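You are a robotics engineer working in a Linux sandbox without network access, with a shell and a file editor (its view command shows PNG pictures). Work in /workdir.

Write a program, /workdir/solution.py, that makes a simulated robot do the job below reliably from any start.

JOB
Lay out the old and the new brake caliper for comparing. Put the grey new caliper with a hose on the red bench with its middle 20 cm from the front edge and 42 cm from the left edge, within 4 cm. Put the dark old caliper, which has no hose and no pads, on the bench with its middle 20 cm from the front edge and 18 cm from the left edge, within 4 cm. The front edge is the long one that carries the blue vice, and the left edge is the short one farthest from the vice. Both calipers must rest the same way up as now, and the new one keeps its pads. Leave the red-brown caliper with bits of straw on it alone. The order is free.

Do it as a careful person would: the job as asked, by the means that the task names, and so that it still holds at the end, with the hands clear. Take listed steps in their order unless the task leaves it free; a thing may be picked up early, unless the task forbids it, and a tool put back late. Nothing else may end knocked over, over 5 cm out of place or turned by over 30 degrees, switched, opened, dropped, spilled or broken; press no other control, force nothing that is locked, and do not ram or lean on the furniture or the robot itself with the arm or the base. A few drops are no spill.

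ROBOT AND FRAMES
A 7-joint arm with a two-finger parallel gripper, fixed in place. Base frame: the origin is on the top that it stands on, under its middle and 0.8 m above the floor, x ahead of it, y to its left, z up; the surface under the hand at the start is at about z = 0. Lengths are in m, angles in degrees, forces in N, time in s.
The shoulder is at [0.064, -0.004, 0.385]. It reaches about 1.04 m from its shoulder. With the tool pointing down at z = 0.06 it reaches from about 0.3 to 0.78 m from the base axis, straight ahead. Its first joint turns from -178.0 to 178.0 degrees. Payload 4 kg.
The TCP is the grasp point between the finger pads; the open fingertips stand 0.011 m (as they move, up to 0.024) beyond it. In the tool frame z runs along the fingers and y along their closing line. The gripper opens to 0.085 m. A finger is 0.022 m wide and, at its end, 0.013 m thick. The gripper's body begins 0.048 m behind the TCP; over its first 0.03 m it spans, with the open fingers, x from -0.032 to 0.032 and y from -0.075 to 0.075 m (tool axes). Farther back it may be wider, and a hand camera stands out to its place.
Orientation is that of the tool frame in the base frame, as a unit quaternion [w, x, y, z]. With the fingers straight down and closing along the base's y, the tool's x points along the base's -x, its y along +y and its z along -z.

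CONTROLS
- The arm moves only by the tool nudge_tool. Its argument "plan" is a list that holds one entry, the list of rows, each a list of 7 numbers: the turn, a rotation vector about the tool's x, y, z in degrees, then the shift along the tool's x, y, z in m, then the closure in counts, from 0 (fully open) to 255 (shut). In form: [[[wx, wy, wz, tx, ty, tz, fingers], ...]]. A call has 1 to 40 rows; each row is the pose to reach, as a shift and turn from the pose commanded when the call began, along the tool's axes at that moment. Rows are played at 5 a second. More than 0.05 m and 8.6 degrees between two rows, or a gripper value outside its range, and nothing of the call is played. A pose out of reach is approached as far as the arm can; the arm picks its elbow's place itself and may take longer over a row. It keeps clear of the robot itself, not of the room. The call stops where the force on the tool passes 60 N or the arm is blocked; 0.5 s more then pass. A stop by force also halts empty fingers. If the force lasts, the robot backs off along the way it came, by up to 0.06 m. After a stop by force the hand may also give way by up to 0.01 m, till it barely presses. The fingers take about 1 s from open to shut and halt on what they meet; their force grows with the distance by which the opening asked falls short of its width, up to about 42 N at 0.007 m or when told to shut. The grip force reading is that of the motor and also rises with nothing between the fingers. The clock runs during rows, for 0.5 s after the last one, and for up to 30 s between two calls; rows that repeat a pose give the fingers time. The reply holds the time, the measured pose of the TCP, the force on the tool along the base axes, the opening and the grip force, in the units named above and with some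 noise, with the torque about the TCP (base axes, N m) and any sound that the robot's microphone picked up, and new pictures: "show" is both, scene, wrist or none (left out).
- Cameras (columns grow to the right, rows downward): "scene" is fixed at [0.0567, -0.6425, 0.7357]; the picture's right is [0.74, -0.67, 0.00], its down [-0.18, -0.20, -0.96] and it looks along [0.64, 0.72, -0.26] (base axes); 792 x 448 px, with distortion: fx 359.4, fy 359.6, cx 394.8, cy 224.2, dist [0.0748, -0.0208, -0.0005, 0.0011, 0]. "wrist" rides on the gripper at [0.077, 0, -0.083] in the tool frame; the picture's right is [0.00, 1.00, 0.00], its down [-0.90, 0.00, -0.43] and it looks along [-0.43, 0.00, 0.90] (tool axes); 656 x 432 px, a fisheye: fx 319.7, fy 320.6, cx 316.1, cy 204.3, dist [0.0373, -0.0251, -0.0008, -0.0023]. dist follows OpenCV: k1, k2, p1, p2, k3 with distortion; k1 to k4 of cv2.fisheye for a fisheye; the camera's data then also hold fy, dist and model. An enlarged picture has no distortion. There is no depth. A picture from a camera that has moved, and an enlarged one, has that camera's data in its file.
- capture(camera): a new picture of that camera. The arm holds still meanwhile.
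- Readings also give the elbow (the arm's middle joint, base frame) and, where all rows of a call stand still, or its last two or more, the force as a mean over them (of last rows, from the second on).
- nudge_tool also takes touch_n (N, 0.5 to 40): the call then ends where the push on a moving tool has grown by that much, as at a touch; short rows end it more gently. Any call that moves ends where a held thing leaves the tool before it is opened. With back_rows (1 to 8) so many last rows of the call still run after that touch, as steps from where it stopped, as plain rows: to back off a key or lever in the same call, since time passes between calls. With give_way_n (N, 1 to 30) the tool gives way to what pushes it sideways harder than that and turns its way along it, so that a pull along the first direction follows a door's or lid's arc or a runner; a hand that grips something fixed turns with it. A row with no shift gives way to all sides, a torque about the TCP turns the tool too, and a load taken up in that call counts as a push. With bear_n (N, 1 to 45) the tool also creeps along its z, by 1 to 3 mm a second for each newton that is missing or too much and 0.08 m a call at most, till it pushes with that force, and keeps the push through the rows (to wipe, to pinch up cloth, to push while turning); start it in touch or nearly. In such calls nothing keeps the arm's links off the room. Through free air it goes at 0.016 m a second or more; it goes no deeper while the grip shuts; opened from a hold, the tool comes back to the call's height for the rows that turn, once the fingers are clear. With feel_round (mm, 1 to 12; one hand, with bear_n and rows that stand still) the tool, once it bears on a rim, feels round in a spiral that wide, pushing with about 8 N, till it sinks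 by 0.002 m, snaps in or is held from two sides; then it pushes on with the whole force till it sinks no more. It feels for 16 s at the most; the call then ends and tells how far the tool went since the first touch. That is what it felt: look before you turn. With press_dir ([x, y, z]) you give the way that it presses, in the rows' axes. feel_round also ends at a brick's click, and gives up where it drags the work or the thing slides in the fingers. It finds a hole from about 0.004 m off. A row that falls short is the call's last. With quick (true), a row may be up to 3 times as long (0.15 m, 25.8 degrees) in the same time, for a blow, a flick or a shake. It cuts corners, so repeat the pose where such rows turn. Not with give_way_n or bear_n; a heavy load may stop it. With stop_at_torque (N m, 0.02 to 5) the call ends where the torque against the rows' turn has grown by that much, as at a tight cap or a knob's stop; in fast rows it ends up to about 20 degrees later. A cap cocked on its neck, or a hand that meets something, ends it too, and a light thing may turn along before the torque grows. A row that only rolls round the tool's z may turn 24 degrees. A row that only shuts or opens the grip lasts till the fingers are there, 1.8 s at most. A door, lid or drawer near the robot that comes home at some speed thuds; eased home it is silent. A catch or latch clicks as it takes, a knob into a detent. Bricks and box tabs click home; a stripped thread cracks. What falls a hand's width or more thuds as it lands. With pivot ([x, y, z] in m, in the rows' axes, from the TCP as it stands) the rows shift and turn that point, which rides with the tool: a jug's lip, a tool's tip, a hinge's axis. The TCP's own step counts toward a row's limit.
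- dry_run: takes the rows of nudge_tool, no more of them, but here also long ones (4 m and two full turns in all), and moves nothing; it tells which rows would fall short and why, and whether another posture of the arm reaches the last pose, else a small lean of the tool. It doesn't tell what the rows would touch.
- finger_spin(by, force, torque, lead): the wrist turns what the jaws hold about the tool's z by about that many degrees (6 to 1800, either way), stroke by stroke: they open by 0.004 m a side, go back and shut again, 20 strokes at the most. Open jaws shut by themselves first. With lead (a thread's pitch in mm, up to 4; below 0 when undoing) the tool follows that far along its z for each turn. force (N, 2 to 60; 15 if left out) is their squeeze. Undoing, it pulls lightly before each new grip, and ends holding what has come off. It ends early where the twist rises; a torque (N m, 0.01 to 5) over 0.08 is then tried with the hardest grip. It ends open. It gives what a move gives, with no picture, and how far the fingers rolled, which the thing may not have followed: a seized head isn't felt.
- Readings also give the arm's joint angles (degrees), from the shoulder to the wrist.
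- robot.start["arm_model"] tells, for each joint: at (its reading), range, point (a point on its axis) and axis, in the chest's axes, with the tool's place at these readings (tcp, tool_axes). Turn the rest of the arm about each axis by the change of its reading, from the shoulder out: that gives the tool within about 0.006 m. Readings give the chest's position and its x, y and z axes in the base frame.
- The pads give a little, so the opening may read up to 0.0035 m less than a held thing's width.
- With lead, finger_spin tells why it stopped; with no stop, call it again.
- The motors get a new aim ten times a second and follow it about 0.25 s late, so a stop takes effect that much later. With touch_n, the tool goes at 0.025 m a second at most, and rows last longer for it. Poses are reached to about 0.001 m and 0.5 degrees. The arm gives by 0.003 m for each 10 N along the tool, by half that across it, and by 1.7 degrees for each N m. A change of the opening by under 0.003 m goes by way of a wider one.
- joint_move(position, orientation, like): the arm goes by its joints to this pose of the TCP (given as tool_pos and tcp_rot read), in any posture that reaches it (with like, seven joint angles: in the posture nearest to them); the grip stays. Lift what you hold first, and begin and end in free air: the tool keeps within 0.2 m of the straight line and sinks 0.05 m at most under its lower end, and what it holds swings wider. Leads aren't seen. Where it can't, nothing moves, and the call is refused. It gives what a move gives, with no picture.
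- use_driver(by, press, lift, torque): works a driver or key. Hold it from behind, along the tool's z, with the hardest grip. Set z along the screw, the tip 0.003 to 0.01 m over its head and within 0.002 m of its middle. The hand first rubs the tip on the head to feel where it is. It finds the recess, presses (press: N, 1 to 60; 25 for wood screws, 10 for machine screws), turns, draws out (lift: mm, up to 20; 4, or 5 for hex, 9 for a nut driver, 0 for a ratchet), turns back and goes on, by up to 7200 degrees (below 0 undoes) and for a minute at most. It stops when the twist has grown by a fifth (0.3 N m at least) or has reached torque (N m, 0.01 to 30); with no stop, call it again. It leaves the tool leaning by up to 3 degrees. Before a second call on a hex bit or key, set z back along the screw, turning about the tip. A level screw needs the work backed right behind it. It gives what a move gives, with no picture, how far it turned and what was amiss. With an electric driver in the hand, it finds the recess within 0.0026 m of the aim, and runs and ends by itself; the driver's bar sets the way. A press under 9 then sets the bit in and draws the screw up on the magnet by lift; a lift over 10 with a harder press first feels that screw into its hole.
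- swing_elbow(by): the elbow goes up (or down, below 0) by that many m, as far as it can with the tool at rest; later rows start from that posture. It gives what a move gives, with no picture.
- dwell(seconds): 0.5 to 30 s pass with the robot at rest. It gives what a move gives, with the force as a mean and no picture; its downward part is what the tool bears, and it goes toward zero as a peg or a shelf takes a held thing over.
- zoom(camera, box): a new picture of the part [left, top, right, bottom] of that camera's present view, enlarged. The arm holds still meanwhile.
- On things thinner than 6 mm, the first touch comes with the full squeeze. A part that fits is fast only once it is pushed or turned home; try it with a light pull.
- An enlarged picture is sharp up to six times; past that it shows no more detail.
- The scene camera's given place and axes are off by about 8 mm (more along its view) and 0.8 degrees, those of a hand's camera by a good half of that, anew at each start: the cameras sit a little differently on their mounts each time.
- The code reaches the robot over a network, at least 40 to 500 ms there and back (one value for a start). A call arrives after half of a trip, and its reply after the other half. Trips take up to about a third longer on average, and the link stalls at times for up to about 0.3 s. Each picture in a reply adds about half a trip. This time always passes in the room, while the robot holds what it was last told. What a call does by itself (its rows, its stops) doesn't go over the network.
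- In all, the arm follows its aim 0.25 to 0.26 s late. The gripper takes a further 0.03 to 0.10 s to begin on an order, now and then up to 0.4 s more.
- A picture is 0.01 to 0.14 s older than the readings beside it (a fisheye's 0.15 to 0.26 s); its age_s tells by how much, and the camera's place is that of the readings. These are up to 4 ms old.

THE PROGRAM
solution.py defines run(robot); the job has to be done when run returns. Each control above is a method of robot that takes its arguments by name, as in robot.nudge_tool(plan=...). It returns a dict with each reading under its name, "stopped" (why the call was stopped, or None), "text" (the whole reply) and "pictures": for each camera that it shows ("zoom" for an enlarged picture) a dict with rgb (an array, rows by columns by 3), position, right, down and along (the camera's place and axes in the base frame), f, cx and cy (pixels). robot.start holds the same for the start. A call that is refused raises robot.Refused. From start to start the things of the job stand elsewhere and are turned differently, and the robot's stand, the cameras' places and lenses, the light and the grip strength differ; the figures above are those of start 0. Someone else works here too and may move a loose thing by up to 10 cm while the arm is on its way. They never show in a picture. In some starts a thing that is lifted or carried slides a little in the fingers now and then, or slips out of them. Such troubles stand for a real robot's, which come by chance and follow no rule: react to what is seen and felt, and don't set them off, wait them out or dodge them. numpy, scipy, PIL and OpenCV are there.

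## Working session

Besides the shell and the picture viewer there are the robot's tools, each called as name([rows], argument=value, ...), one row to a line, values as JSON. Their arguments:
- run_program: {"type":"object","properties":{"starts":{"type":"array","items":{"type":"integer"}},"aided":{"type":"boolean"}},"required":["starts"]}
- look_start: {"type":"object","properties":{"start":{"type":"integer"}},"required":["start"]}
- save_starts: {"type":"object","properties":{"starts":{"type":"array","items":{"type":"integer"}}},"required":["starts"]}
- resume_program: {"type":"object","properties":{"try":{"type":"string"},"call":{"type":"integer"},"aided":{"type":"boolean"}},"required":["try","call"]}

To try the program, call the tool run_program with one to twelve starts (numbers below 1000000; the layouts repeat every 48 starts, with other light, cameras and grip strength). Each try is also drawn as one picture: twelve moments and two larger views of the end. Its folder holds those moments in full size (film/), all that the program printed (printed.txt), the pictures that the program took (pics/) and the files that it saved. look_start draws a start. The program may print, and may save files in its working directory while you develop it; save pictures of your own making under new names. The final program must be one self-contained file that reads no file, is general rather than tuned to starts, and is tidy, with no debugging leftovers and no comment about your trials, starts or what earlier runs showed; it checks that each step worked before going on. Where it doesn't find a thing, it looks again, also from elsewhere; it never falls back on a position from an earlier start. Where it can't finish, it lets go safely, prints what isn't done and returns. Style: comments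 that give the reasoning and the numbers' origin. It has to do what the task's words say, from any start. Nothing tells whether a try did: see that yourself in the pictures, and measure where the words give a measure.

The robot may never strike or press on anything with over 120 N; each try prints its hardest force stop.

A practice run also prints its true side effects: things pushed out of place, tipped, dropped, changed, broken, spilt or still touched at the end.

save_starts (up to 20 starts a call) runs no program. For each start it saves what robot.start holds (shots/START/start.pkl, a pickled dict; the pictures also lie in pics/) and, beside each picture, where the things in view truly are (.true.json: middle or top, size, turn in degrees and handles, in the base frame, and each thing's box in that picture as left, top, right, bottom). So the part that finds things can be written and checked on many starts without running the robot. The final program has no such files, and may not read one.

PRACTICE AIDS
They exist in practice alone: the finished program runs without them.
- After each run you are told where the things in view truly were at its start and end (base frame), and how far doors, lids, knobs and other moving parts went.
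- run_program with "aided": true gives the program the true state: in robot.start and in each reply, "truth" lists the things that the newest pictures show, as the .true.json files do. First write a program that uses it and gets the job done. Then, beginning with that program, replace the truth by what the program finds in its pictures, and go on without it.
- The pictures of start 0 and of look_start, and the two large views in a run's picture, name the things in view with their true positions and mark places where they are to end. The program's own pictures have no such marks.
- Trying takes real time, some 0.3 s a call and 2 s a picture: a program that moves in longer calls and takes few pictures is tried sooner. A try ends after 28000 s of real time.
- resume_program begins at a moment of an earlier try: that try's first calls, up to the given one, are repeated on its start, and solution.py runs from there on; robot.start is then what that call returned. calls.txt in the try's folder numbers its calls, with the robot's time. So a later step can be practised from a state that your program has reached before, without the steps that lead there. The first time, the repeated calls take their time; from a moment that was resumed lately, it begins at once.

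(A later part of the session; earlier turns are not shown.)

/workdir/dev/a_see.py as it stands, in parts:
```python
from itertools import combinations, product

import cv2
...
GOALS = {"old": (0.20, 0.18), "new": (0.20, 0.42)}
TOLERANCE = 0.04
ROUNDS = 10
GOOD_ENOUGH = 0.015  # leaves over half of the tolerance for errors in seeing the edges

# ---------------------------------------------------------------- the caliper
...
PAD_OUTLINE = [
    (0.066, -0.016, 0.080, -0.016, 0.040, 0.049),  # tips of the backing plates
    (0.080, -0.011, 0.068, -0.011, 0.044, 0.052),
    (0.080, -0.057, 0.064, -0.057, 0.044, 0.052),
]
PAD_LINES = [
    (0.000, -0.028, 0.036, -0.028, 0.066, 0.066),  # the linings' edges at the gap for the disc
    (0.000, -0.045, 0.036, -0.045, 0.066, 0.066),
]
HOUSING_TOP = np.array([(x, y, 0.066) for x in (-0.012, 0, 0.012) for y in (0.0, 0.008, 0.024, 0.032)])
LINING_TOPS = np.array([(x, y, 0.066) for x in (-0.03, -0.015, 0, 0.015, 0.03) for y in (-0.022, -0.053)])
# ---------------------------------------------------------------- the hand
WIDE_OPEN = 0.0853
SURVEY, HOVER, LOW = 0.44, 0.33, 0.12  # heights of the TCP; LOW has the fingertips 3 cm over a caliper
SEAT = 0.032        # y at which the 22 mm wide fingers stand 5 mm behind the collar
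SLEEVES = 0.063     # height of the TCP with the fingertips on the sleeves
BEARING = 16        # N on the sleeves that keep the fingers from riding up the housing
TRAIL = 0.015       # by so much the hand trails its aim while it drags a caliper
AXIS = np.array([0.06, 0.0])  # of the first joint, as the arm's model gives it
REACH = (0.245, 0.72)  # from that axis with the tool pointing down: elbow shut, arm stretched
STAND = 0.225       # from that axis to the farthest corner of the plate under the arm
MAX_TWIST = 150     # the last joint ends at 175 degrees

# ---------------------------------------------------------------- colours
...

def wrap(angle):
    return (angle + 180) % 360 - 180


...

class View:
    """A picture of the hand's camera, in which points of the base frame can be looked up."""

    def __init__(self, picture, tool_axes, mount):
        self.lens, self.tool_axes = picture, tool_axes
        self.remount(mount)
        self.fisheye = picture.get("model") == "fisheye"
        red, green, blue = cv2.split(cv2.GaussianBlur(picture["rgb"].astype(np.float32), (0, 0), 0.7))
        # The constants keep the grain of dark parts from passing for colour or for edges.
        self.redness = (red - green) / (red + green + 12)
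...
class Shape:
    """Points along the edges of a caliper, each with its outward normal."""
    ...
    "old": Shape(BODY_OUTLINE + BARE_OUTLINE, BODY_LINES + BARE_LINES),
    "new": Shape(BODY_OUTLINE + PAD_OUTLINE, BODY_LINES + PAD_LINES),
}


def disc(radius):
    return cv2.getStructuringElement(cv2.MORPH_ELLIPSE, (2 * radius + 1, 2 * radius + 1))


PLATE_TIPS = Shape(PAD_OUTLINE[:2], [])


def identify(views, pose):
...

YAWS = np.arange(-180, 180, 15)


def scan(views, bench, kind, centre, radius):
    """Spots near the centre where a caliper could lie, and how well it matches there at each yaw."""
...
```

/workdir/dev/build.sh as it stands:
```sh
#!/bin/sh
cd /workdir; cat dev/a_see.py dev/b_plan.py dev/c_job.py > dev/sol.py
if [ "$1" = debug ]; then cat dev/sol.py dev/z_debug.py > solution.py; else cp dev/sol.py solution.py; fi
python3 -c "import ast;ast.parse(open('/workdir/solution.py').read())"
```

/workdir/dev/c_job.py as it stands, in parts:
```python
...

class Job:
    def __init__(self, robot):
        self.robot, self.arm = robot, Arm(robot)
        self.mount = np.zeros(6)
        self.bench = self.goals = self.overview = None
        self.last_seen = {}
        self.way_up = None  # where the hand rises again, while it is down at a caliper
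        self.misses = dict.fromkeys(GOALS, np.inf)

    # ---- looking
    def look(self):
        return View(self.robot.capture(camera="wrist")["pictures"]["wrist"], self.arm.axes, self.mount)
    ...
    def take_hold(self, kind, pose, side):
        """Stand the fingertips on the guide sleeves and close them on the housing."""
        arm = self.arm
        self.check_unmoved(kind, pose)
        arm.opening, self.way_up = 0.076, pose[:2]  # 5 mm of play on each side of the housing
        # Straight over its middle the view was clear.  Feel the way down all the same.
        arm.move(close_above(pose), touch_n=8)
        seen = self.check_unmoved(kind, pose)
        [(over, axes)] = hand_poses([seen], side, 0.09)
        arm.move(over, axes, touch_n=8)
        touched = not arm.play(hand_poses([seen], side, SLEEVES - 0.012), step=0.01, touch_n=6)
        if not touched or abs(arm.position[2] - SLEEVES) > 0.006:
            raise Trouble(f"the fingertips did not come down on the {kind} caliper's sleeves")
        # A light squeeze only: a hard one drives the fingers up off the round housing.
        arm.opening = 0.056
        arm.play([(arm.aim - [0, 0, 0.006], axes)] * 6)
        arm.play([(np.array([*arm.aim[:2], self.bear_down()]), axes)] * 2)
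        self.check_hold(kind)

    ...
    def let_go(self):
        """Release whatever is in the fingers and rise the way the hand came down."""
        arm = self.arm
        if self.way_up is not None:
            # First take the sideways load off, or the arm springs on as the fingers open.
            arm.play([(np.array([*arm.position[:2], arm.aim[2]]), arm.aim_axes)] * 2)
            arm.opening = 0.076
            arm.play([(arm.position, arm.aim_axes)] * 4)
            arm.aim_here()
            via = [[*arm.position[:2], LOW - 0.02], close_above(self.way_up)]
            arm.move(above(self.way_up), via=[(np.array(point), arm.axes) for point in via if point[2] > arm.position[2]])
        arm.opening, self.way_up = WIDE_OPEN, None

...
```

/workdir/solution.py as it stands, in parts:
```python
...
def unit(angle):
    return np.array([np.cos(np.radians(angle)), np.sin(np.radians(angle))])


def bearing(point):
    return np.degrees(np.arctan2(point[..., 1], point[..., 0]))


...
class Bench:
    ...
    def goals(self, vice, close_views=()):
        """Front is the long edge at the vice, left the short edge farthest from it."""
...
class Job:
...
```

run_program(starts=[28,3,22,32], aided=true)

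```text
start 28: the program ran to its end; ended at 204 s after 92 calls; force stops 0; side effects: none; picture: runs/020_start28/film.png
truly, at the start (base frame, m): grey-brown brake caliper middle [0.454, 0.484, 0.036], turned -111.0 degrees; red workbench top top [0.23, -0.2, 0.0], turned -90.0 degrees; old dirty brake caliper middle [0.153, 0.548, 0.036], turned -7.0 degrees; old dirty brake caliper piston middle [0.153, 0.547, 0.037], slid to 0.0084 (shut 0.0, open 0.016); old dirty brake caliper right sleeve middle [0.205, 0.567, 0.035], slid to 0.0 (shut 0.0, open 0.058); old dirty brake caliper left sleeve middle [0.108, 0.579, 0.035], slid to 0.0 (shut 0.0, open 0.058); old dirty brake caliper bleed screw middle [0.184, 0.616, 0.039], turned to 0.0 degrees (shut 0.0, open 90.0); spray button middle [0.391, 0.623, 0.214], slid to -0.0 (shut 0.0, open 0.003); clean new outer brake pad middle [0.392, 0.507, 0.041], turned -111.0 degrees; brake cleaner can middle [0.391, 0.623, 0.103], turned -160.0 degrees; clean new inner brake pad middle [0.437, 0.491, 0.041], turned -111.0 degrees; black charger clamp middle [0.447, 0.346, 0.012], turned 56.0 degrees; black clamp lever middle [0.47, 0.329, 0.012], turned to -0.0 degrees (shut 0.0, open 24.0); red clamp lead middle [0.439, 0.284, -0.009]; hose fitting middle [0.522, 0.456, 0.061], turned to 0.0 degrees (shut 0.0, open 10.0); brake hose middle [0.531, 0.464, 0.071], turned to 0.1 degrees (shut 0.0, open 50.0)
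truly, at the end (base frame, m): grey-brown brake caliper middle [0.055, 0.284, 0.036], turned -66.0 degrees; red workbench top top [0.23, -0.2, 0.0], turned -90.0 degrees; old dirty brake caliper middle [0.056, 0.524, 0.036], turned -66.0 degrees; brake hose middle [0.153, 0.418, 0.111], turned to -0.0 degrees (shut 0.0, open 50.0); brake hose middle [0.148, 0.371, 0.101], turned to 0.5 degrees (shut 0.0, open 50.0); brake hose middle [0.141, 0.358, 0.095], turned to -0.2 degrees (shut 0.0, open 50.0); brake hose middle [0.134, 0.346, 0.088], turned to 0.5 degrees (shut 0.0, open 50.0); brake hose middle [0.127, 0.335, 0.08], turned to -0.1 degrees (shut 0.0, open 50.0); brake hose middle [0.123, 0.323, 0.071], turned to 0.6 degrees (shut 0.0, open 50.0); hose fitting middle [0.122, 0.311, 0.061], turned to 0.0 degrees (shut 0.0, open 10.0); grey-brown brake caliper left sleeve middle [0.058, 0.339, 0.035], slid to -0.0 (shut 0.0, open 0.058); grey-brown brake caliper bleed screw middle [0.111, 0.333, 0.039], turned to 0.0 degrees (shut 0.0, open 90.0); clean new inner brake pad middle [0.037, 0.276, 0.041], turned -66.0 degrees; old dirty brake caliper piston middle [0.055, 0.524, 0.037], slid to 0.0084 (shut 0.0, open 0.016); clean new outer brake pad middle [-0.006, 0.257, 0.041], turned -66.0 degrees; old dirty brake caliper bleed screw middle [0.13, 0.532, 0.039], turned to 0.0 degrees (shut 0.0, open 90.0)
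truly, parts that move: old dirty brake caliper piston slides from 0 (shut) to 16 (open) mm: 8.4 at the start, 8.4 to 8.4 on the way, 8.4 at the end; old dirty brake caliper right sleeve slides from 0 (shut) to 58 (open) mm: 0 at the start, 0 to 0 on the way, -0 at the end; old dirty brake caliper left sleeve slides from 0 (shut) to 58 (open) mm: 0 at the start, 0 to 0 on the way, -0 at the end; old dirty brake caliper bleed screw turns from 0 (shut) to 90 (open) degrees: 0 at the start, 0 to 0 on the way, 0 at the end; spray button slides from 0 (shut) to 3 (open) mm: -0 at the start, -0 to -0 on the way, -0 at the end; black clamp lever turns from 0 (shut) to 24 (open) degrees: -0 at the start, -0 to -0 on the way, -0 at the end; hose fitting turns from 0 (shut) to 10 (open) degrees: 0 at the start, 0 to 0 on the way, 0 at the end; brake hose turns from 0 (shut) to 50 (open) degrees: 0.1 at the start, 0.1 to 0.1 on the way, 0.1 at the end
t 34.2 rot 0 views 7 goals [[0.051, 0.571], [0.051, 0.331]] mount [-9.0, 1.0, 13.0]
t 45.0 old located err [1.0, 2.0, 0]
  side -90 n 33 turn [-0.0, -0.0, -26.0, -48.0, -60.0] 3s
   hold z 0.0654 w 0.0613 F [-2.0, -3.0, 15.0] lag [-1.0, 2.0, 9.0] j [-28.0, 73.0, -19.0]
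   slid z 0.0688 w 0.0588 F [8.0, -5.0, 17.0] lag [8.0, -0.0, 9.0] j [-10.0, 86.0, -76.0]
t 123.2 new located err [2.0, 0.0, 0]
  side 90 n 71 turn [-0.0, 1.0, 21.0, 33.0, 45.0] 3s
   hold z 0.0664 w 0.0608 F [-7.0, -10.0, 18.0] lag [-1.0, -4.0, 9.0] j [-31.0, 59.0, 93.0]
   slid z 0.0694 w 0.0585 F [11.0, 6.0, 21.0] lag [6.0, 3.0, 6.0] j [-2.0, 136.0, 50.0]
The old caliper lies upright 6 mm from its place.
The new caliper lies upright 5 mm from its place.
t 202.8 max j3 57.2 true ends [[0.056, 0.334], [0.056, 0.574]]

start 3: the program ran to its end; ended at 206 s after 90 calls; force stops 0; side effects: none; picture: runs/020_start3/film.png
truly, at the start (base frame, m): grey-brown brake caliper middle [0.454, 0.534, 0.036], turned -110.0 degrees; red workbench top top [0.23, -0.15, 0.0], turned -90.0 degrees; old dirty brake caliper middle [0.136, 0.588, 0.036], turned -22.0 degrees; old dirty brake caliper piston middle [0.136, 0.588, 0.037], slid to 0.0084 (shut 0.0, open 0.016); old dirty brake caliper bleed screw middle [0.184, 0.646, 0.039], turned to 0.0 degrees (shut 0.0, open 90.0); brake cleaner can middle [0.391, 0.673, 0.103], turned -160.0 degrees; clean new outer brake pad middle [0.392, 0.557, 0.041], turned -110.0 degrees; clean new inner brake pad middle [0.436, 0.541, 0.041], turned -110.0 degrees; old dirty brake caliper left sleeve middle [0.101, 0.63, 0.035], slid to 0.0 (shut 0.0, open 0.058); red charger clamp middle [0.593, 0.502, 0.235], turned 25.0 degrees; red clamp lever middle [0.59, 0.501, 0.208], turned to 5.7 degrees (shut 0.0, open 24.0); black charger clamp middle [0.447, 0.396, 0.012], turned 56.0 degrees; hose fitting middle [0.522, 0.506, 0.061], turned to 0.0 degrees (shut 0.0, open 10.0); brake hose middle [0.531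, 0.514, 0.071], turned to 0.1 degrees (shut 0.0, open 50.0); brake hose middle [0.542, 0.52, 0.08], turned to -0.0 degrees (shut 0.0, open 50.0); brake hose middle [0.555, 0.523, 0.088], turned to 0.1 degrees (shut 0.0, open 50.0)
truly, at the end (base frame, m): grey-brown brake caliper middle [0.057, 0.33, 0.036], turned -112.0 degrees; red workbench top top [0.23, -0.15, 0.0], turned -90.0 degrees; old dirty brake caliper middle [0.057, 0.573, 0.036], turned -67.0 degrees; brake hose middle [0.222, 0.354, 0.111], turned to -0.0 degrees (shut 0.0, open 50.0); brake hose middle [0.184, 0.325, 0.101], turned to 0.5 degrees (shut 0.0, open 50.0); brake hose middle [0.171, 0.32, 0.095], turned to -0.1 degrees (shut 0.0, open 50.0); brake hose middle [0.157, 0.318, 0.088], turned to 0.4 degrees (shut 0.0, open 50.0); brake hose middle [0.144, 0.315, 0.08], turned to -0.1 degrees (shut 0.0, open 50.0); brake hose middle [0.133, 0.309, 0.071], turned to 0.5 degrees (shut 0.0, open 50.0); clean new outer brake pad middle [-0.005, 0.355, 0.041], turned -112.0 degrees; clean new inner brake pad middle [0.039, 0.338, 0.041], turned -112.0 degrees; grey-brown brake caliper left sleeve middle [0.098, 0.366, 0.035], slid to 0.0 (shut 0.0, open 0.058); old dirty brake caliper right sleeve middle [0.099, 0.538, 0.035], slid to -0.0 (shut 0.0, open 0.058); hose fitting middle [0.124, 0.301, 0.061], turned to 0.0 degrees (shut 0.0, open 10.0); old dirty brake caliper piston middle [0.056, 0.572, 0.037], slid to 0.0084 (shut 0.0, open 0.016); grey-brown brake caliper bleed screw middle [0.131, 0.325, 0.039], turned to -0.0 degrees (shut 0.0, open 90.0)
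truly, parts that move: old dirty brake caliper piston slides from 0 (shut) to 16 (open) mm: 8.4 at the start, 8.4 to 8.4 on the way, 8.4 at the end; old dirty brake caliper bleed screw turns from 0 (shut) to 90 (open) degrees: 0 at the start, 0 to 0 on the way, 0 at the end; old dirty brake caliper left sleeve slides from 0 (shut) to 58 (open) mm: 0 at the start, 0 to 0 on the way, -0 at the end; red clamp lever turns from 0 (shut) to 24 (open) degrees: 5.7 at the start, 5.7 to 5.7 on the way, 5.7 at the end; hose fitting turns from 0 (shut) to 10 (open) degrees: 0 at the start, 0 to 0 on the way, 0 at the end; brake hose turns from 0 (shut) to 50 (open) degrees: 0.1 at the start, 0.1 to 0.3 on the way, 0.3 at the end; brake hose turns from 0 (shut) to 50 (open) degrees: -0 at the start, -0.1 to -0 on the way, -0.1 at the end; brake hose turns from 0 (shut) to 50 (open) degrees: 0.1 at the start, 0.1 to 0.1 on the way, 0.1 at the end
t 34.4 rot 0 views 7 goals [[0.051, 0.57], [0.052, 0.33]] mount [-1.0, -6.0, 1.0]
t 45.7 old located err [1.0, 3.0, 0]
  side -90 n 27 turn [-0.0, -0.0, -22.0, -36.0, -45.0] 3s
   hold z 0.0657 w 0.0611 F [-0.0, -2.0, 15.0] lag [1.0, 2.0, 10.0] j [-16.0, 63.0, -25.0]
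   slid z 0.0675 w 0.0599 F [10.0, -5.0, 19.0] lag [9.0, 0.0, 10.0] j [-3.0, 75.0, -68.0]
t 123.1 new located err [2.0, 1.0, -1]
  side 90 n 67 turn [-0.0, 0.0, 8.0, 8.0, -0.0] 3s
   hold z 0.0664 w 0.0608 F [-6.0, -8.0, 17.0] lag [0.0, -2.0, 9.0] j [-28.0, 46.0, 96.0]
   slid z 0.0682 w 0.0592 F [14.0, 6.0, 18.0] lag [8.0, 5.0, 11.0] j [-3.0, 132.0, 37.0]
The old caliper lies upright 6 mm from its place.
The new caliper lies upright 4 mm from its place.
t 204.6 max j3 53.1 true ends [[0.058, 0.33], [0.058, 0.573]]

start 22: the program ran to its end; ended at 186 s after 89 calls; force stops 0; side effects: none; picture: runs/020_start22/film.png
truly, at the start (base frame, m): grey-brown brake caliper middle [0.021, -0.663, 0.036], turned 115.0 degrees; red workbench top top [-0.304, -0.021, 0.0], turned 135.0 degrees; old dirty brake caliper middle [0.239, -0.482, 0.036], turned 106.0 degrees; red charger clamp middle [-0.1, -0.739, 0.235], turned -110.0 degrees; red clamp lever middle [-0.099, -0.736, 0.208], turned to 5.7 degrees (shut 0.0, open 24.0); spray button middle [0.164, -0.717, 0.214], slid to -0.0 (shut 0.0, open 0.003); old dirty brake caliper bleed screw middle [0.164, -0.48, 0.039], turned to 0.0 degrees (shut 0.0, open 90.0); black charger clamp middle [-0.071, -0.561, 0.012], turned -79.0 degrees; black clamp lever middle [-0.1, -0.565, 0.012], turned to -0.0 degrees (shut 0.0, open 24.0); clean new outer brake pad middle [0.081, -0.636, 0.041], turned 115.0 degrees; clean new inner brake pad middle [0.038, -0.655, 0.041], turned 115.0 degrees; brake hose middle [-0.047, -0.703, 0.071], turned to 0.1 degrees (shut 0.0, open 50.0); hose fitting middle [-0.046, -0.691, 0.061], turned to 0.0 degrees (shut 0.0, open 10.0); brake hose middle [-0.051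, -0.715, 0.08], turned to -0.0 degrees (shut 0.0, open 50.0); red clamp lead middle [-0.11, -0.511, -0.009]; brake hose middle [-0.057, -0.727, 0.088], turned to 0.1 degrees (shut 0.0, open 50.0)
truly, at the end (base frame, m): grey-brown brake caliper middle [0.159, -0.237, 0.036], turned 159.0 degrees; red workbench top top [-0.304, -0.021, 0.0], turned 135.0 degrees; old dirty brake caliper middle [0.328, -0.406, 0.036], turned 121.0 degrees; brake hose middle [0.185, -0.402, 0.111], turned to -0.0 degrees (shut 0.0, open 50.0); brake hose middle [0.155, -0.365, 0.101], turned to 0.5 degrees (shut 0.0, open 50.0); brake hose middle [0.151, -0.351, 0.095], turned to -0.2 degrees (shut 0.0, open 50.0); brake hose middle [0.148, -0.337, 0.088], turned to 0.5 degrees (shut 0.0, open 50.0); brake hose middle [0.145, -0.324, 0.08], turned to -0.2 degrees (shut 0.0, open 50.0); brake hose middle [0.139, -0.314, 0.071], turned to 0.6 degrees (shut 0.0, open 50.0); hose fitting middle [0.131, -0.304, 0.061], turned to 0.0 degrees (shut 0.0, open 10.0); grey-brown brake caliper left sleeve middle [0.196, -0.278, 0.035], slid to -0.0 (shut 0.0, open 0.058); grey-brown brake caliper bleed screw middle [0.155, -0.312, 0.039], turned to 0.0 degrees (shut 0.0, open 90.0); old dirty brake caliper bleed screw middle [0.255, -0.423, 0.039], turned to 0.0 degrees (shut 0.0, open 90.0); clean new inner brake pad middle [0.166, -0.219, 0.041], turned 159.0 degrees; old dirty brake caliper piston middle [0.329, -0.405, 0.037], slid to 0.0084 (shut 0.0, open 0.016); clean new outer brake pad middle [0.183, -0.175, 0.041], turned 159.0 degrees
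truly, parts that move: red clamp lever turns from 0 (shut) to 24 (open) degrees: 5.7 at the start, 5.7 to 5.7 on the way, 5.7 at the end; spray button slides from 0 (shut) to 3 (open) mm: -0 at the start, -0 to -0 on the way, -0 at the end; old dirty brake caliper bleed screw turns from 0 (shut) to 90 (open) degrees: 0 at the start, 0 to 0 on the way, 0 at the end; black clamp lever turns from 0 (shut) to 24 (open) degrees: -0 at the start, -0 to -0 on the way, -0 at the end; brake hose turns from 0 (shut) to 50 (open) degrees: 0.1 at the start, 0.1 to 0.3 on the way, 0.3 at the end; hose fitting turns from 0 (shut) to 10 (open) degrees: 0 at the start, 0 to 0 on the way, 0 at the end; brake hose turns from 0 (shut) to 50 (open) degrees: -0 at the start, -0.1 to -0 on the way, -0.1 at the end; brake hose turns from 0 (shut) to 50 (open) degrees: 0.1 at the start, 0.1 to 0.1 on the way, 0.1 at the end
t 30.9 rot 225 views 7 goals [[0.051, 0.568], [0.052, 0.328]] mount [-2.0, -0.0, 11.0]
t 41.5 old located err [0.0, -1.0, 0]
  side 90 n 20 turn [0.0, 11.0, 15.0, 15.0, 15.0] 3s
   hold z 0.0653 w 0.0619 F [0.0, 5.0, 15.0] lag [-0.0, 0.0, 8.0] j [-28.0, 92.0, 59.0]
   slid z 0.066 w 0.0613 F [-7.0, -5.0, 17.0] lag [-4.0, -6.0, 9.0] j [-28.0, 99.0, 55.0]
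t 111.1 new located err [1.0, 1.0, 0]
  side 90 n 72 turn [0.0, 0.0, 17.0, 30.0, 45.0] 4s
   hold z 0.0657 w 0.0612 F [-0.0, 4.0, 13.0] lag [-2.0, 1.0, 7.0] j [-55.0, 43.0, 99.0]
   slid z 0.0656 w 0.0614 F [-2.0, -13.0, 16.0] lag [-1.0, -6.0, 7.0] j [-53.0, 138.0, 46.0]
The old caliper lies upright 3 mm from its place.
The new caliper lies upright 3 mm from its place.
t 184.8 max j3 86.8 true ends [[0.056, 0.33], [0.056, 0.569]]

start 32: the program ran to its end; ended at 194 s after 83 calls; force stops 0; side effects: none; picture: runs/020_start32/film.png
truly, at the start (base frame, m): grey-brown brake caliper middle [0.056, -0.699, 0.036], turned 115.0 degrees; red workbench top top [-0.269, -0.057, 0.0], turned 135.0 degrees; old dirty brake caliper middle [0.32, -0.502, 0.036], turned 39.0 degrees; car battery middle [-0.283, -0.474, 0.096], turned 135.0 degrees; red clamp lead middle [-0.074, -0.546, -0.009]; black clamp lever middle [-0.064, -0.6, 0.012], turned to -0.0 degrees (shut 0.0, open 24.0); black charger clamp middle [-0.036, -0.596, 0.012], turned -79.0 degrees; red charger clamp middle [-0.064, -0.775, 0.235], turned -110.0 degrees; red clamp lever middle [-0.063, -0.772, 0.208], turned to 5.7 degrees (shut 0.0, open 24.0); caliper guide pin middle [-0.289, -0.22, 0.007], turned 141.0 degrees; hose fitting middle [-0.011, -0.727, 0.061], turned to 0.0 degrees (shut 0.0, open 10.0); black clamp lead middle [-0.092, -0.535, -0.089]; brake hose middle [-0.012, -0.739, 0.071], turned to 0.1 degrees (shut 0.0, open 50.0); brake hose middle [-0.015, -0.751, 0.08], turned to -0.0 degrees (shut 0.0, open 50.0); brake hose middle [-0.022, -0.762, 0.088], turned to 0.1 degrees (shut 0.0, open 50.0); brake hose middle [-0.03, -0.774, 0.095], turned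 to -0.0 degrees (shut 0.0, open 50.0)
truly, at the end (base frame, m): grey-brown brake caliper middle [0.194, -0.273, 0.036], turned 128.0 degrees; red workbench top top [-0.269, -0.057, 0.0], turned 135.0 degrees; old dirty brake caliper middle [0.365, -0.443, 0.036], turned 49.0 degrees; brake hose middle [0.131, -0.427, 0.111], turned to -0.1 degrees (shut 0.0, open 50.0); brake hose middle [0.125, -0.38, 0.101], turned to 0.5 degrees (shut 0.0, open 50.0); brake hose middle [0.128, -0.366, 0.095], turned to -0.2 degrees (shut 0.0, open 50.0); brake hose middle [0.133, -0.353, 0.088], turned to 0.4 degrees (shut 0.0, open 50.0); brake hose middle [0.137, -0.34, 0.08], turned to -0.2 degrees (shut 0.0, open 50.0); brake hose middle [0.137, -0.328, 0.071], turned to 0.5 degrees (shut 0.0, open 50.0); old dirty brake caliper bleed screw middle [0.326, -0.379, 0.039], turned to 0.0 degrees (shut 0.0, open 90.0); grey-brown brake caliper left sleeve middle [0.205, -0.327, 0.035], slid to -0.0 (shut 0.0, open 0.058); hose fitting middle [0.136, -0.316, 0.061], turned to 0.0 degrees (shut 0.0, open 10.0); clean new inner brake pad middle [0.21, -0.261, 0.041], turned 128.0 degrees; clean new outer brake pad middle [0.247, -0.232, 0.041], turned 128.0 degrees; old dirty brake caliper piston middle [0.366, -0.443, 0.037], slid to 0.0084 (shut 0.0, open 0.016); grey-brown brake caliper bleed screw middle [0.152, -0.335, 0.039], turned to 0.0 degrees (shut 0.0, open 90.0)
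truly, parts that move: black clamp lever turns from 0 (shut) to 24 (open) degrees: -0 at the start, -0 to -0 on the way, -0 at the end; red clamp lever turns from 0 (shut) to 24 (open) degrees: 5.7 at the start, 5.7 to 5.7 on the way, 5.7 at the end; hose fitting turns from 0 (shut) to 10 (open) degrees: 0 at the start, 0 to 0 on the way, 0 at the end; brake hose turns from 0 (shut) to 50 (open) degrees: 0.1 at the start, 0.1 to 0.2 on the way, 0.2 at the end; brake hose turns from 0 (shut) to 50 (open) degrees: -0 at the start, -0 to -0 on the way, -0 at the end; brake hose turns from 0 (shut) to 50 (open) degrees: 0.1 at the start, 0.1 to 0.1 on the way, 0.1 at the end; brake hose turns from 0 (shut) to 50 (open) degrees: -0 at the start, -0 to -0 on the way, -0 at the end; spray button slides from 0 (shut) to 3 (open) mm: -0 at the start, -0 to -0 on the way, -0 at the end
t 32.9 rot 225 views 7 goals [[0.05, 0.567], [0.051, 0.327]] mount [0.0, -2.0, 1.0]
t 48.8 old located err [0.0, -0.0, 0]
  side 90 n 14 turn [0.0, 1.0, 12.0, 15.0, 15.0] 3s
   hold z 0.0656 w 0.0613 F [-0.0, 5.0, 17.0] lag [1.0, 1.0, 7.0] j [-21.0, 87.0, -9.0]
   slid z 0.0681 w 0.061 F [-7.0, -9.0, 18.0] lag [-4.0, -10.0, 10.0] j [-21.0, 96.0, -7.0]
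t 111.3 new located err [-1.0, -1.0, -1]
  side 90 n 67 turn [-0.0, 1.0, 14.0, 15.0, 15.0] 4s
   hold z 0.066 w 0.061 F [-2.0, 12.0, 18.0] lag [-2.0, 2.0, 8.0] j [-30.0, 24.0, 110.0]
   slid z 0.067 w 0.0602 F [-1.0, -11.0, 20.0] lag [3.0, -10.0, 10.0] j [-2.0, 134.0, 60.0]
The old caliper lies upright 5 mm from its place.
The new caliper lies upright 4 mm from its place.
t 192.6 max j3 56.5 true ends [[0.056, 0.33], [0.055, 0.571]]
```

View /workdir/runs/020_start28/film.png

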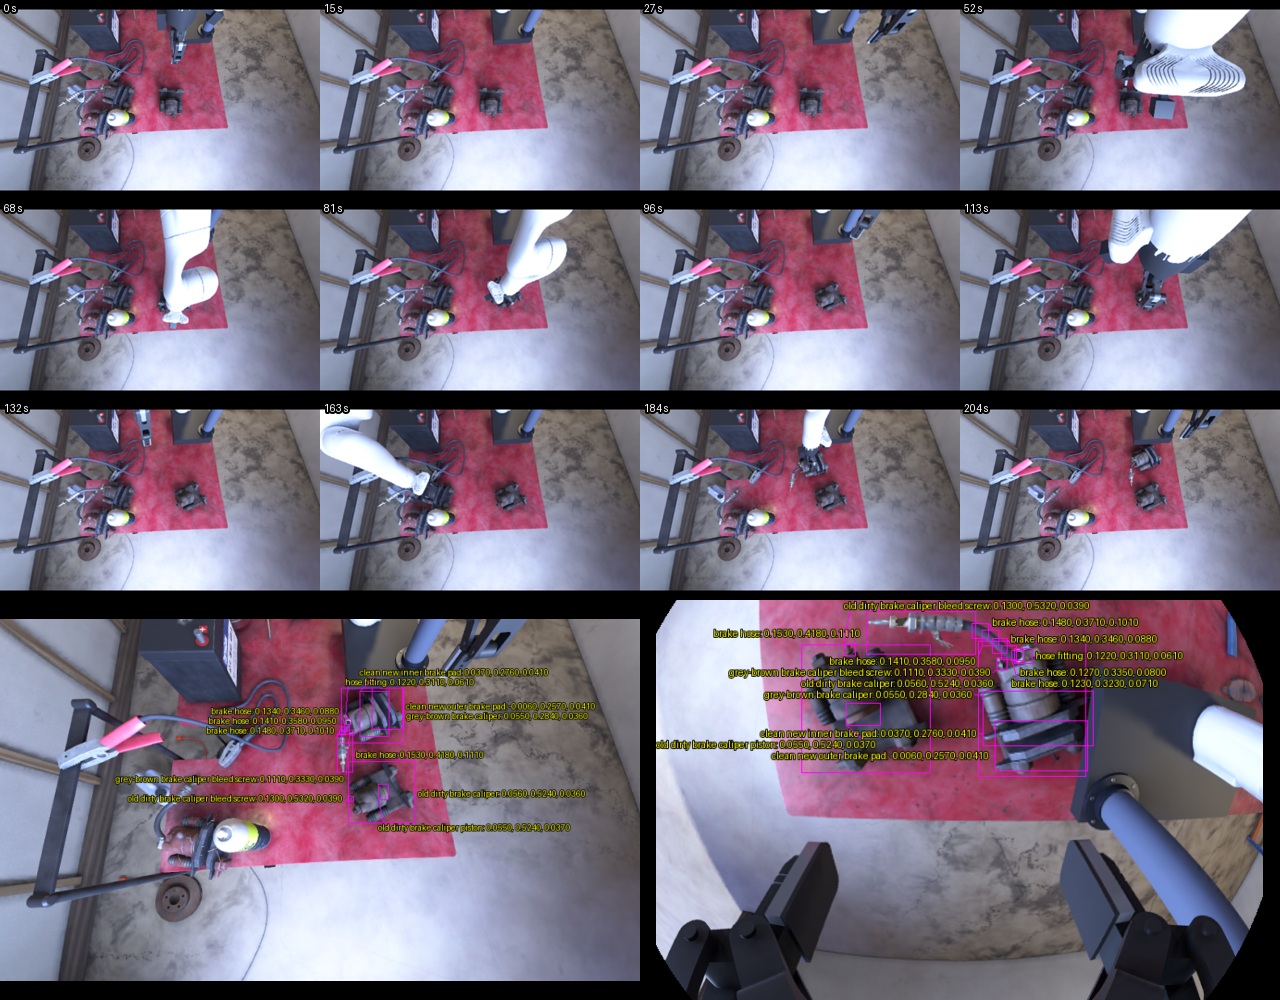

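```bash
cd /workdir; cat > dev/z_fault.py <<'EOF'

# ===== practice only: wrong beliefs, to exercise the recovery code =====
_spy_run = run
def run(robot):
    real_route, real_bring = Job.choose_route, Job.bring
    done = set()
    real_hold = Job.take_hold
    def hold(job, kind, pose, side):
        if ('pose', kind) not in done:
            done.add(('pose', kind)); pose = pose + ([0.02, -0.03, 10] if kind == 'old' else [-0.012, 0.01, 0])
            print('  FAULT pose', kind)
        return real_hold(job, kind, pose, side)
    Job.take_hold = hold
    def bring(job, kind, views):
        if ('goal', kind) not in done and ('pose', kind) in done:
            done.add(('goal', kind)); true = job.goals[kind]
            job.goals[kind] = true + 0.045 * unit(bearing(job.last_seen[kind] - true) + 20)
            print('  FAULT goal', kind)
            try: return real_bring(job, kind, views)
            finally: job.goals[kind] = true
        return real_bring(job, kind, views)
    Job.bring = bring
    _spy_run(robot)
EOF
dev/build.sh debug; cat dev/z_fault.py >> solution.py
```

```text
(no output)
```

run_program(starts=[33,12], aided=true)

```text
start 33: the program ran to its end; ended at 356 s after 179 calls; force stops 0; side effects: none; picture: runs/021_start33/film.png
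truly, at the start (base frame, m): grey-brown brake caliper middle [0.628, 0.056, 0.036], turned -155.0 degrees; old dirty brake caliper middle [0.482, 0.24, 0.036], turned 51.0 degrees; red charger clamp middle [0.704, -0.064, 0.235], turned -20.0 degrees; red clamp lever middle [0.701, -0.063, 0.208], turned to 5.7 degrees (shut 0.0, open 24.0); brake hose middle [0.703, -0.03, 0.095], turned to -0.0 degrees (shut 0.0, open 50.0); brake hose middle [0.692, -0.022, 0.088], turned to 0.1 degrees (shut 0.0, open 50.0); brake hose middle [0.716, -0.036, 0.1], turned to 0.1 degrees (shut 0.0, open 50.0); brake hose middle [0.68, -0.015, 0.08], turned to -0.0 degrees (shut 0.0, open 50.0); brake hose middle [0.668, -0.012, 0.071], turned to 0.1 degrees (shut 0.0, open 50.0); car battery middle [0.403, -0.283, 0.096], turned -135.0 degrees; hose fitting middle [0.656, -0.011, 0.061], turned to 0.0 degrees (shut 0.0, open 10.0); black clamp lever middle [0.529, -0.064, 0.012], turned to -0.0 degrees (shut 0.0, open 24.0); brake hose middle [0.764, -0.041, 0.109], turned to -0.0 degrees (shut 0.0, open 50.0); black charger clamp middle [0.526, -0.036, 0.012], turned 11.0 degrees; red clamp lead middle [0.476, -0.074, -0.009]; clean new inner brake pad middle [0.62, 0.074, 0.041], turned -155.0 degrees
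truly, at the end (base frame, m): grey-brown brake caliper middle [0.202, 0.197, 0.036], turned -66.0 degrees; red workbench top top [-0.014, -0.269, 0.0], turned -135.0 degrees; old dirty brake caliper middle [0.365, 0.366, 0.036], turned 118.0 degrees; brake hose middle [0.3, 0.331, 0.111], turned to -0.0 degrees (shut 0.0, open 50.0); brake hose middle [0.295, 0.284, 0.101], turned to 0.5 degrees (shut 0.0, open 50.0); brake hose middle [0.289, 0.271, 0.095], turned to -0.2 degrees (shut 0.0, open 50.0); brake hose middle [0.281, 0.259, 0.088], turned to 0.4 degrees (shut 0.0, open 50.0); brake hose middle [0.274, 0.248, 0.08], turned to -0.2 degrees (shut 0.0, open 50.0); brake hose middle [0.27, 0.236, 0.071], turned to 0.5 degrees (shut 0.0, open 50.0); hose fitting middle [0.269, 0.224, 0.061], turned to 0.0 degrees (shut 0.0, open 10.0); grey-brown brake caliper bleed screw middle [0.258, 0.246, 0.039], turned to 0.0 degrees (shut 0.0, open 90.0); old dirty brake caliper bleed screw middle [0.292, 0.353, 0.039], turned to -0.0 degrees (shut 0.0, open 90.0); grey-brown brake caliper left sleeve middle [0.205, 0.252, 0.035], slid to -0.0 (shut 0.0, open 0.058); clean new inner brake pad middle [0.184, 0.189, 0.041], turned -66.0 degrees; old dirty brake caliper piston middle [0.365, 0.366, 0.037], slid to 0.0084 (shut 0.0, open 0.016); grey-brown brake caliper right sleeve middle [0.245, 0.162, 0.035], slid to -0.0 (shut 0.0, open 0.058)
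truly, parts that move: red clamp lever turns from 0 (shut) to 24 (open) degrees: 5.7 at the start, 5.7 to 5.7 on the way, 5.7 at the end; brake hose turns from 0 (shut) to 50 (open) degrees: -0 at the start, -0 to -0 on the way, -0 at the end; brake hose turns from 0 (shut) to 50 (open) degrees: 0.1 at the start, 0.1 to 0.1 on the way, 0.1 at the end; brake hose turns from 0 (shut) to 50 (open) degrees: 0.1 at the start, 0.1 to 0.1 on the way, 0.1 at the end; brake hose turns from 0 (shut) to 50 (open) degrees: -0 at the start, -0.1 to -0 on the way, -0.1 at the end; brake hose turns from 0 (shut) to 50 (open) degrees: 0.1 at the start, 0.1 to 0.2 on the way, 0.2 at the end; hose fitting turns from 0 (shut) to 10 (open) degrees: 0 at the start, 0 to 0 on the way, 0 at the end; black clamp lever turns from 0 (shut) to 24 (open) degrees: -0 at the start, -0 to -0 on the way, -0 at the end
t 30.7 rot -45 views 7 goals [[0.051, 0.567], [0.054, 0.327]] mount [-0.0, -2.0, 0.0]
t 56.2 old located err [-2.0, -0.0, 0]
  side 90 n 39 turn [-0.0, 20.0, 75.0, 75.0, 75.0] 3s
  FAULT pose old
Looking again: the old caliper is no longer where it was seen.
  FAULT goal old
t 80.0 old located err [-2.0, -0.0, 0]
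  side 90 n 32 turn [-0.0, 18.0, 62.0, 75.0, 75.0] 3s
   hold z 0.0652 w 0.0616 F [-3.0, -2.0, 17.0] lag [0.0, -1.0, 7.0] j [16.0, 102.0, -50.0]
   slid z 0.0677 w 0.0616 F [5.0, -11.0, 17.0] lag [7.0, -7.0, 8.0] j [1.0, 105.0, -12.0]
t 137.8 old located err [-2.0, 0.0, -1]
  side 90 n 8 turn [0.0, -0.0, 0.0, 0.0, 0.0] 3s
   hold z 0.0653 w 0.0616 F [-0.0, -3.0, 16.0] lag [2.0, 1.0, 8.0] j [8.0, 104.0, -5.0]
   slid z 0.0657 w 0.0616 F [12.0, -3.0, 13.0] lag [11.0, 0.0, 9.0] j [9.0, 107.0, -11.0]
t 195.6 new located err [-1.0, 1.0, -1]
  side 90 n 79 turn [0.0, 0.0, 24.0, 51.0, 90.0] 3s
  FAULT pose new
Looking again: the new caliper is no longer where it was seen.
  FAULT goal new
t 234.0 new located err [-0.0, -0.0, -1]
  side 90 n 68 turn [0.0, 1.0, 19.0, 37.0, 60.0] 3s
   hold z 0.0654 w 0.0615 F [-5.0, -2.0, 15.0] lag [-1.0, -1.0, 8.0] j [-9.0, 76.0, 104.0]
   slid z 0.0664 w 0.0607 F [13.0, -7.0, 19.0] lag [7.0, -2.0, 9.0] j [1.0, 137.0, 99.0]
t 315.6 new located err [1.0, 1.0, 0]
  side 90 n 13 turn [0.0, 7.0, 16.0, 24.0, 30.0] 3s
   hold z 0.065 w 0.0617 F [0.0, -3.0, 20.0] lag [-0.0, -1.0, 6.0] j [0.0, 136.0, 94.0]
   slid z 0.0668 w 0.0608 F [10.0, 6.0, 15.0] lag [6.0, 6.0, 6.0] j [10.0, 142.0, 105.0]
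The old caliper lies upright 3 mm from its place.
The new caliper lies upright 6 mm from its place.
t 355.2 max j3 70.8 true ends [[0.054, 0.332], [0.049, 0.567]]

start 12: the program ran to its end; ended at 353 s after 178 calls; force stops 0; side effects: none; picture: runs/021_start12/film.png
truly, at the start (base frame, m): grey-brown brake caliper middle [0.663, 0.021, 0.036], turned -155.0 degrees; red workbench top top [0.021, -0.304, 0.0], turned -135.0 degrees; old dirty brake caliper middle [0.51, 0.267, 0.036], turned -138.0 degrees; old dirty brake caliper piston middle [0.51, 0.268, 0.037], slid to 0.0084 (shut 0.0, open 0.016); spray button middle [0.717, 0.164, 0.214], slid to -0.0 (shut 0.0, open 0.003); old dirty brake caliper bleed screw middle [0.541, 0.199, 0.039], turned to 0.0 degrees (shut 0.0, open 90.0); brake cleaner can middle [0.717, 0.164, 0.103], turned 155.0 degrees; clean new outer brake pad middle [0.636, 0.082, 0.041], turned -155.0 degrees; clean new inner brake pad middle [0.655, 0.038, 0.041], turned -155.0 degrees; grey-brown brake caliper right sleeve middle [0.629, -0.022, 0.035], slid to 0.0 (shut 0.0, open 0.058); hose fitting middle [0.691, -0.046, 0.061], turned to 0.0 degrees (shut 0.0, open 10.0); grassy new outer brake pad middle [0.786, 0.123, 0.041], turned -146.0 degrees; black charger clamp middle [0.561, -0.071, 0.012], turned 11.0 degrees; brake hose middle [0.703, -0.047, 0.071], turned to 0.1 degrees (shut 0.0, open 50.0); red charger clamp middle [0.74, -0.099, 0.235], turned -20.0 degrees; brake hose middle [0.715, -0.05, 0.08], turned to -0.0 degrees (shut 0.0, open 50.0)
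truly, at the end (base frame, m): grey-brown brake caliper middle [0.238, 0.161, 0.036], turned -81.0 degrees; red workbench top top [0.021, -0.304, 0.0], turned -135.0 degrees; old dirty brake caliper middle [0.404, 0.332, 0.036], turned -139.0 degrees; brake hose middle [0.368, 0.265, 0.111], turned to -0.0 degrees (shut 0.0, open 50.0); brake hose middle [0.351, 0.22, 0.101], turned to 0.5 degrees (shut 0.0, open 50.0); brake hose middle [0.341, 0.21, 0.095], turned to -0.2 degrees (shut 0.0, open 50.0); brake hose middle [0.33, 0.201, 0.088], turned to 0.5 degrees (shut 0.0, open 50.0); brake hose middle [0.321, 0.191, 0.08], turned to -0.1 degrees (shut 0.0, open 50.0); brake hose middle [0.314, 0.181, 0.071], turned to 0.6 degrees (shut 0.0, open 50.0); hose fitting middle [0.31, 0.17, 0.061], turned to 0.0 degrees (shut 0.0, open 10.0); grey-brown brake caliper bleed screw middle [0.305, 0.194, 0.039], turned to 0.0 degrees (shut 0.0, open 90.0); grey-brown brake caliper left sleeve middle [0.255, 0.213, 0.035], slid to -0.0 (shut 0.0, open 0.058); old dirty brake caliper bleed screw middle [0.434, 0.263, 0.039], turned to 0.0 degrees (shut 0.0, open 90.0); clean new inner brake pad middle [0.219, 0.158, 0.041], turned -81.0 degrees; old dirty brake caliper piston middle [0.404, 0.332, 0.037], slid to 0.0084 (shut 0.0, open 0.016); grey-brown brake caliper right sleeve middle [0.27, 0.117, 0.035], slid to -0.0 (shut 0.0, open 0.058)
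truly, parts that move: old dirty brake caliper piston slides from 0 (shut) to 16 (open) mm: 8.4 at the start, 8.4 to 8.4 on the way, 8.4 at the end; spray button slides from 0 (shut) to 3 (open) mm: -0 at the start, -0 to -0 on the way, -0 at the end; old dirty brake caliper bleed screw turns from 0 (shut) to 90 (open) degrees: 0 at the start, 0 to 0 on the way, 0 at the end; grey-brown brake caliper right sleeve slides from 0 (shut) to 58 (open) mm: 0 at the start, 0 to 0 on the way, -0 at the end; hose fitting turns from 0 (shut) to 10 (open) degrees: 0 at the start, 0 to 0 on the way, 0 at the end; brake hose turns from 0 (shut) to 50 (open) degrees: 0.1 at the start, 0.1 to 0.2 on the way, 0.2 at the end; brake hose turns from 0 (shut) to 50 (open) degrees: -0 at the start, -0 to -0 on the way, -0 at the end; red clamp lever turns from 0 (shut) to 24 (open) degrees: 5.7 at the start, 5.7 to 5.7 on the way, 5.7 at the end
t 32.6 rot -45 views 7 goals [[0.051, 0.568], [0.052, 0.328]] mount [4.0, 1.0, 0.0]
t 43.4 old located err [1.0, 0.0, 0]
  side 90 n 18 turn [0.0, -0.0, -0.0, 0.0, 0.0] 3s
  FAULT pose old
Looking again: the old caliper is no longer where it was seen.
  FAULT goal old
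t 67.7 old located err [1.0, 0.0, 0]
  side 90 n 13 turn [0.0, -0.0, -0.0, 0.0, 0.0] 3s
   hold z 0.0658 w 0.0613 F [-4.0, -3.0, 16.0] lag [-1.0, -1.0, 7.0] j [-46.0, 87.0, 64.0]
   slid z 0.0683 w 0.0593 F [6.0, -6.0, 20.0] lag [6.0, -2.0, 9.0] j [-44.0, 93.0, 52.0]
t 120.2 old located err [1.0, -0.0, 1]
  side 90 n 8 turn [0.0, -0.0, -0.0, 0.0, 0.0] 3s
   hold z 0.0657 w 0.0616 F [-5.0, -3.0, 16.0] lag [0.0, 0.0, 8.0] j [-53.0, 93.0, 48.0]
   slid z 0.0678 w 0.0598 F [12.0, -2.0, 18.0] lag [11.0, 0.0, 10.0] j [-51.0, 101.0, 37.0]
t 186.0 new located err [-1.0, 1.0, -1]
  side 90 n 77 turn [-0.0, 0.0, 14.0, 42.0, 75.0] 3s
  FAULT pose new
Looking again: the new caliper is no longer where it was seen.
  FAULT goal new
t 224.7 new located err [1.0, -1.0, -1]
  side 90 n 66 turn [-0.0, 0.0, 15.0, 33.0, 45.0] 3s
   hold z 0.0659 w 0.061 F [-5.0, -1.0, 16.0] lag [0.0, -1.0, 9.0] j [-52.0, 65.0, 84.0]
   slid z 0.0685 w 0.059 F [13.0, -6.0, 22.0] lag [8.0, -2.0, 9.0] j [-52.0, 136.0, 37.0]
t 310.2 new located err [1.0, -0.0, 0]
  side 90 n 13 turn [-0.0, 13.0, 16.0, 27.0, 30.0] 3s
   hold z 0.0653 w 0.0616 F [-0.0, -3.0, 19.0] lag [-0.0, -1.0, 5.0] j [-48.0, 135.0, 39.0]
   slid z 0.0689 w 0.0588 F [17.0, 2.0, 21.0] lag [10.0, 2.0, 7.0] j [-50.0, 141.0, 50.0]
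The old caliper lies upright 2 mm from its place.
The new caliper lies upright 5 mm from its place.
t 351.1 max j3 89.9 true ends [[0.055, 0.332], [0.051, 0.571]]
```

```bash
cd /workdir; python3 - <<'EOF'
import re
def sub(path, old, new):
    s = open(path).read(); assert s.count(old) == 1, (path, old, s.count(old)); open(path, 'w').write(s.replace(old, new))
a, b, c = 'dev/a_see.py', 'dev/b_plan.py', 'dev/c_job.py'
sub(a, 'from itertools import combinations, product\n', '''"""Lay out the old and the new brake caliper on the red bench.

1. Survey the bench with the hand's camera, name its edges by the blue vice, and work out
   the two places.
2. Find a caliper by fitting a model of its edges.  Pads and colour tell the three apart.
3. Plan a way over bench that has been seen to be bare.
4. Hold the piston housing and slide the caliper along that way.  It is heavy and round
   for a grip of 42 N, so the bench is left to bear its weight.  That also keeps it the
   same way up, and the pads in it.
5. Look at both places, and go on until both calipers are seen there.

Lengths are in m, angles in degrees and forces in N, in the base frame unless noted.
"""

from itertools import combinations, product
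''')
sub(a, '''TOLERANCE = 0.04
ROUNDS = 10
GOOD_ENOUGH = 0.015  # leaves over half of the tolerance for errors in seeing the edges
''', '''TOLERANCE = 0.04
GOOD_ENOUGH = 0.015  # leaves over half of the tolerance for errors in seeing the edges
ROUNDS = 10          # two slides do the job; the rest allow for new holds and setbacks
''')
sub(a, '''HOUSING_TOP = np.array''', '''# Patches whose colours tell the grey caliper from the red-brown one.
HOUSING_TOP = np.array''')
sub(a, '''WIDE_OPEN = 0.0853
SURVEY, HOVER, LOW = 0.44, 0.33, 0.12  # heights of the TCP; LOW has the fingertips 3 cm over a caliper
SEAT = 0.032        # y at which the 22 mm wide fingers stand 5 mm behind the collar
SLEEVES = 0.063     # height of the TCP with the fingertips on the sleeves
BEARING = 16        # N on the sleeves that keep the fingers from riding up the housing
TRAIL = 0.015       # by so much the hand trails its aim while it drags a caliper
AXIS = np.array([0.06, 0.0])  # of the first joint, as the arm's model gives it
REACH = (0.245, 0.72)  # from that axis with the tool pointing down: elbow shut, arm stretched
STAND = 0.225       # from that axis to the farthest corner of the plate under the arm
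MAX_TWIST = 150     # the last joint ends at 175 degrees
''', '''WIDE_OPEN = 0.0853  # the opening at 0 counts
PLAY = 0.076        # an opening that leaves 5 mm on each side of the housing
SURVEY = 0.44       # height of the TCP from which the camera takes in the bench's breadth
HOVER = 0.33        # the same for travelling: cans, batteries and clamps stay under it
LOW = 0.12          # the same with the fingertips 3 cm over a caliper
SLEEVES = 0.063     # the same with the fingertips on its guide sleeves
SEAT = 0.032        # a caliper's y at which the 22 mm wide fingers stand 5 mm behind its collar
BEARING = 16        # push on the sleeves that keeps the fingers from riding up the housing
TRAIL = 0.015       # by so much the hand trails its aim while it drags a caliper
AXIS = np.array([0.06, 0.0])  # of the first joint, as the arm's model gives it
REACH = (0.245, 0.72)         # from that axis with the tool pointing down: elbow shut, arm stretched
STAND = 0.225                 # from that axis to the farthest corner of the plate under the arm
MAX_TWIST = 150               # the last joint ends at 175 degrees
''')
sub(a, '''def wrap(angle):''', '''# ---------------------------------------------------------------- geometry
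def wrap(angle):''')
sub(a, '''def disc(radius):
    return cv2.getStructuringElement(cv2.MORPH_ELLIPSE, (2 * radius + 1, 2 * radius + 1))


PLATE_TIPS = Shape(PAD_OUTLINE[:2], [])
''', '')
sub(a, '''BODY_LINES + PAD_LINES),
}
''', '''BODY_LINES + PAD_LINES),
}
PLATE_TIPS = Shape(PAD_OUTLINE[:2], [])
YAWS = np.arange(-180, 180, 15)  # half a step moves the rim by 1 cm, about the coarsest probe
''')
sub(a, '''YAWS = np.arange(-180, 180, 15)


''', '')
sub(a, '''class View:
''', '''def disc(radius):
    return cv2.getStructuringElement(cv2.MORPH_ELLIPSE, (2 * radius + 1, 2 * radius + 1))


# ---------------------------------------------------------------- seeing
class View:
''')
s = open(a).read(); s = re.sub(r'\n{4,}', '\n\n\n', s); open(a, 'w').write(s)
sub(c, '''        arm.opening, self.way_up = 0.076, pose[:2]  # 5 mm of play on each side of the housing
''', '''        arm.opening, self.way_up = PLAY, pose[:2]
''')
sub(c, '''            arm.opening = 0.076
''', '''            arm.opening = PLAY
''')
sub(c, '''class Job:
    def __init__''', '''class Job:
    """The steps of the job, and what has been learnt about the bench so far."""

    def __init__''')
EOF
dev/build.sh; awk 'length > 120 {print FILENAME": "FNR": "length}' solution.py; python3 -m pyflakes solution.py 2>&1 | head; python3 -m pycodestyle --max-line-length=125 solution.py 2>&1 | head; wc solution.py
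```

```text
solution.py: 222: 122
solution.py: 438: 121
solution.py: 541: 122
solution.py: 847: 122
python3.13: No module named pyflakes
python3.13: No module named pycodestyle
  892  5812 45715 solution.py
```

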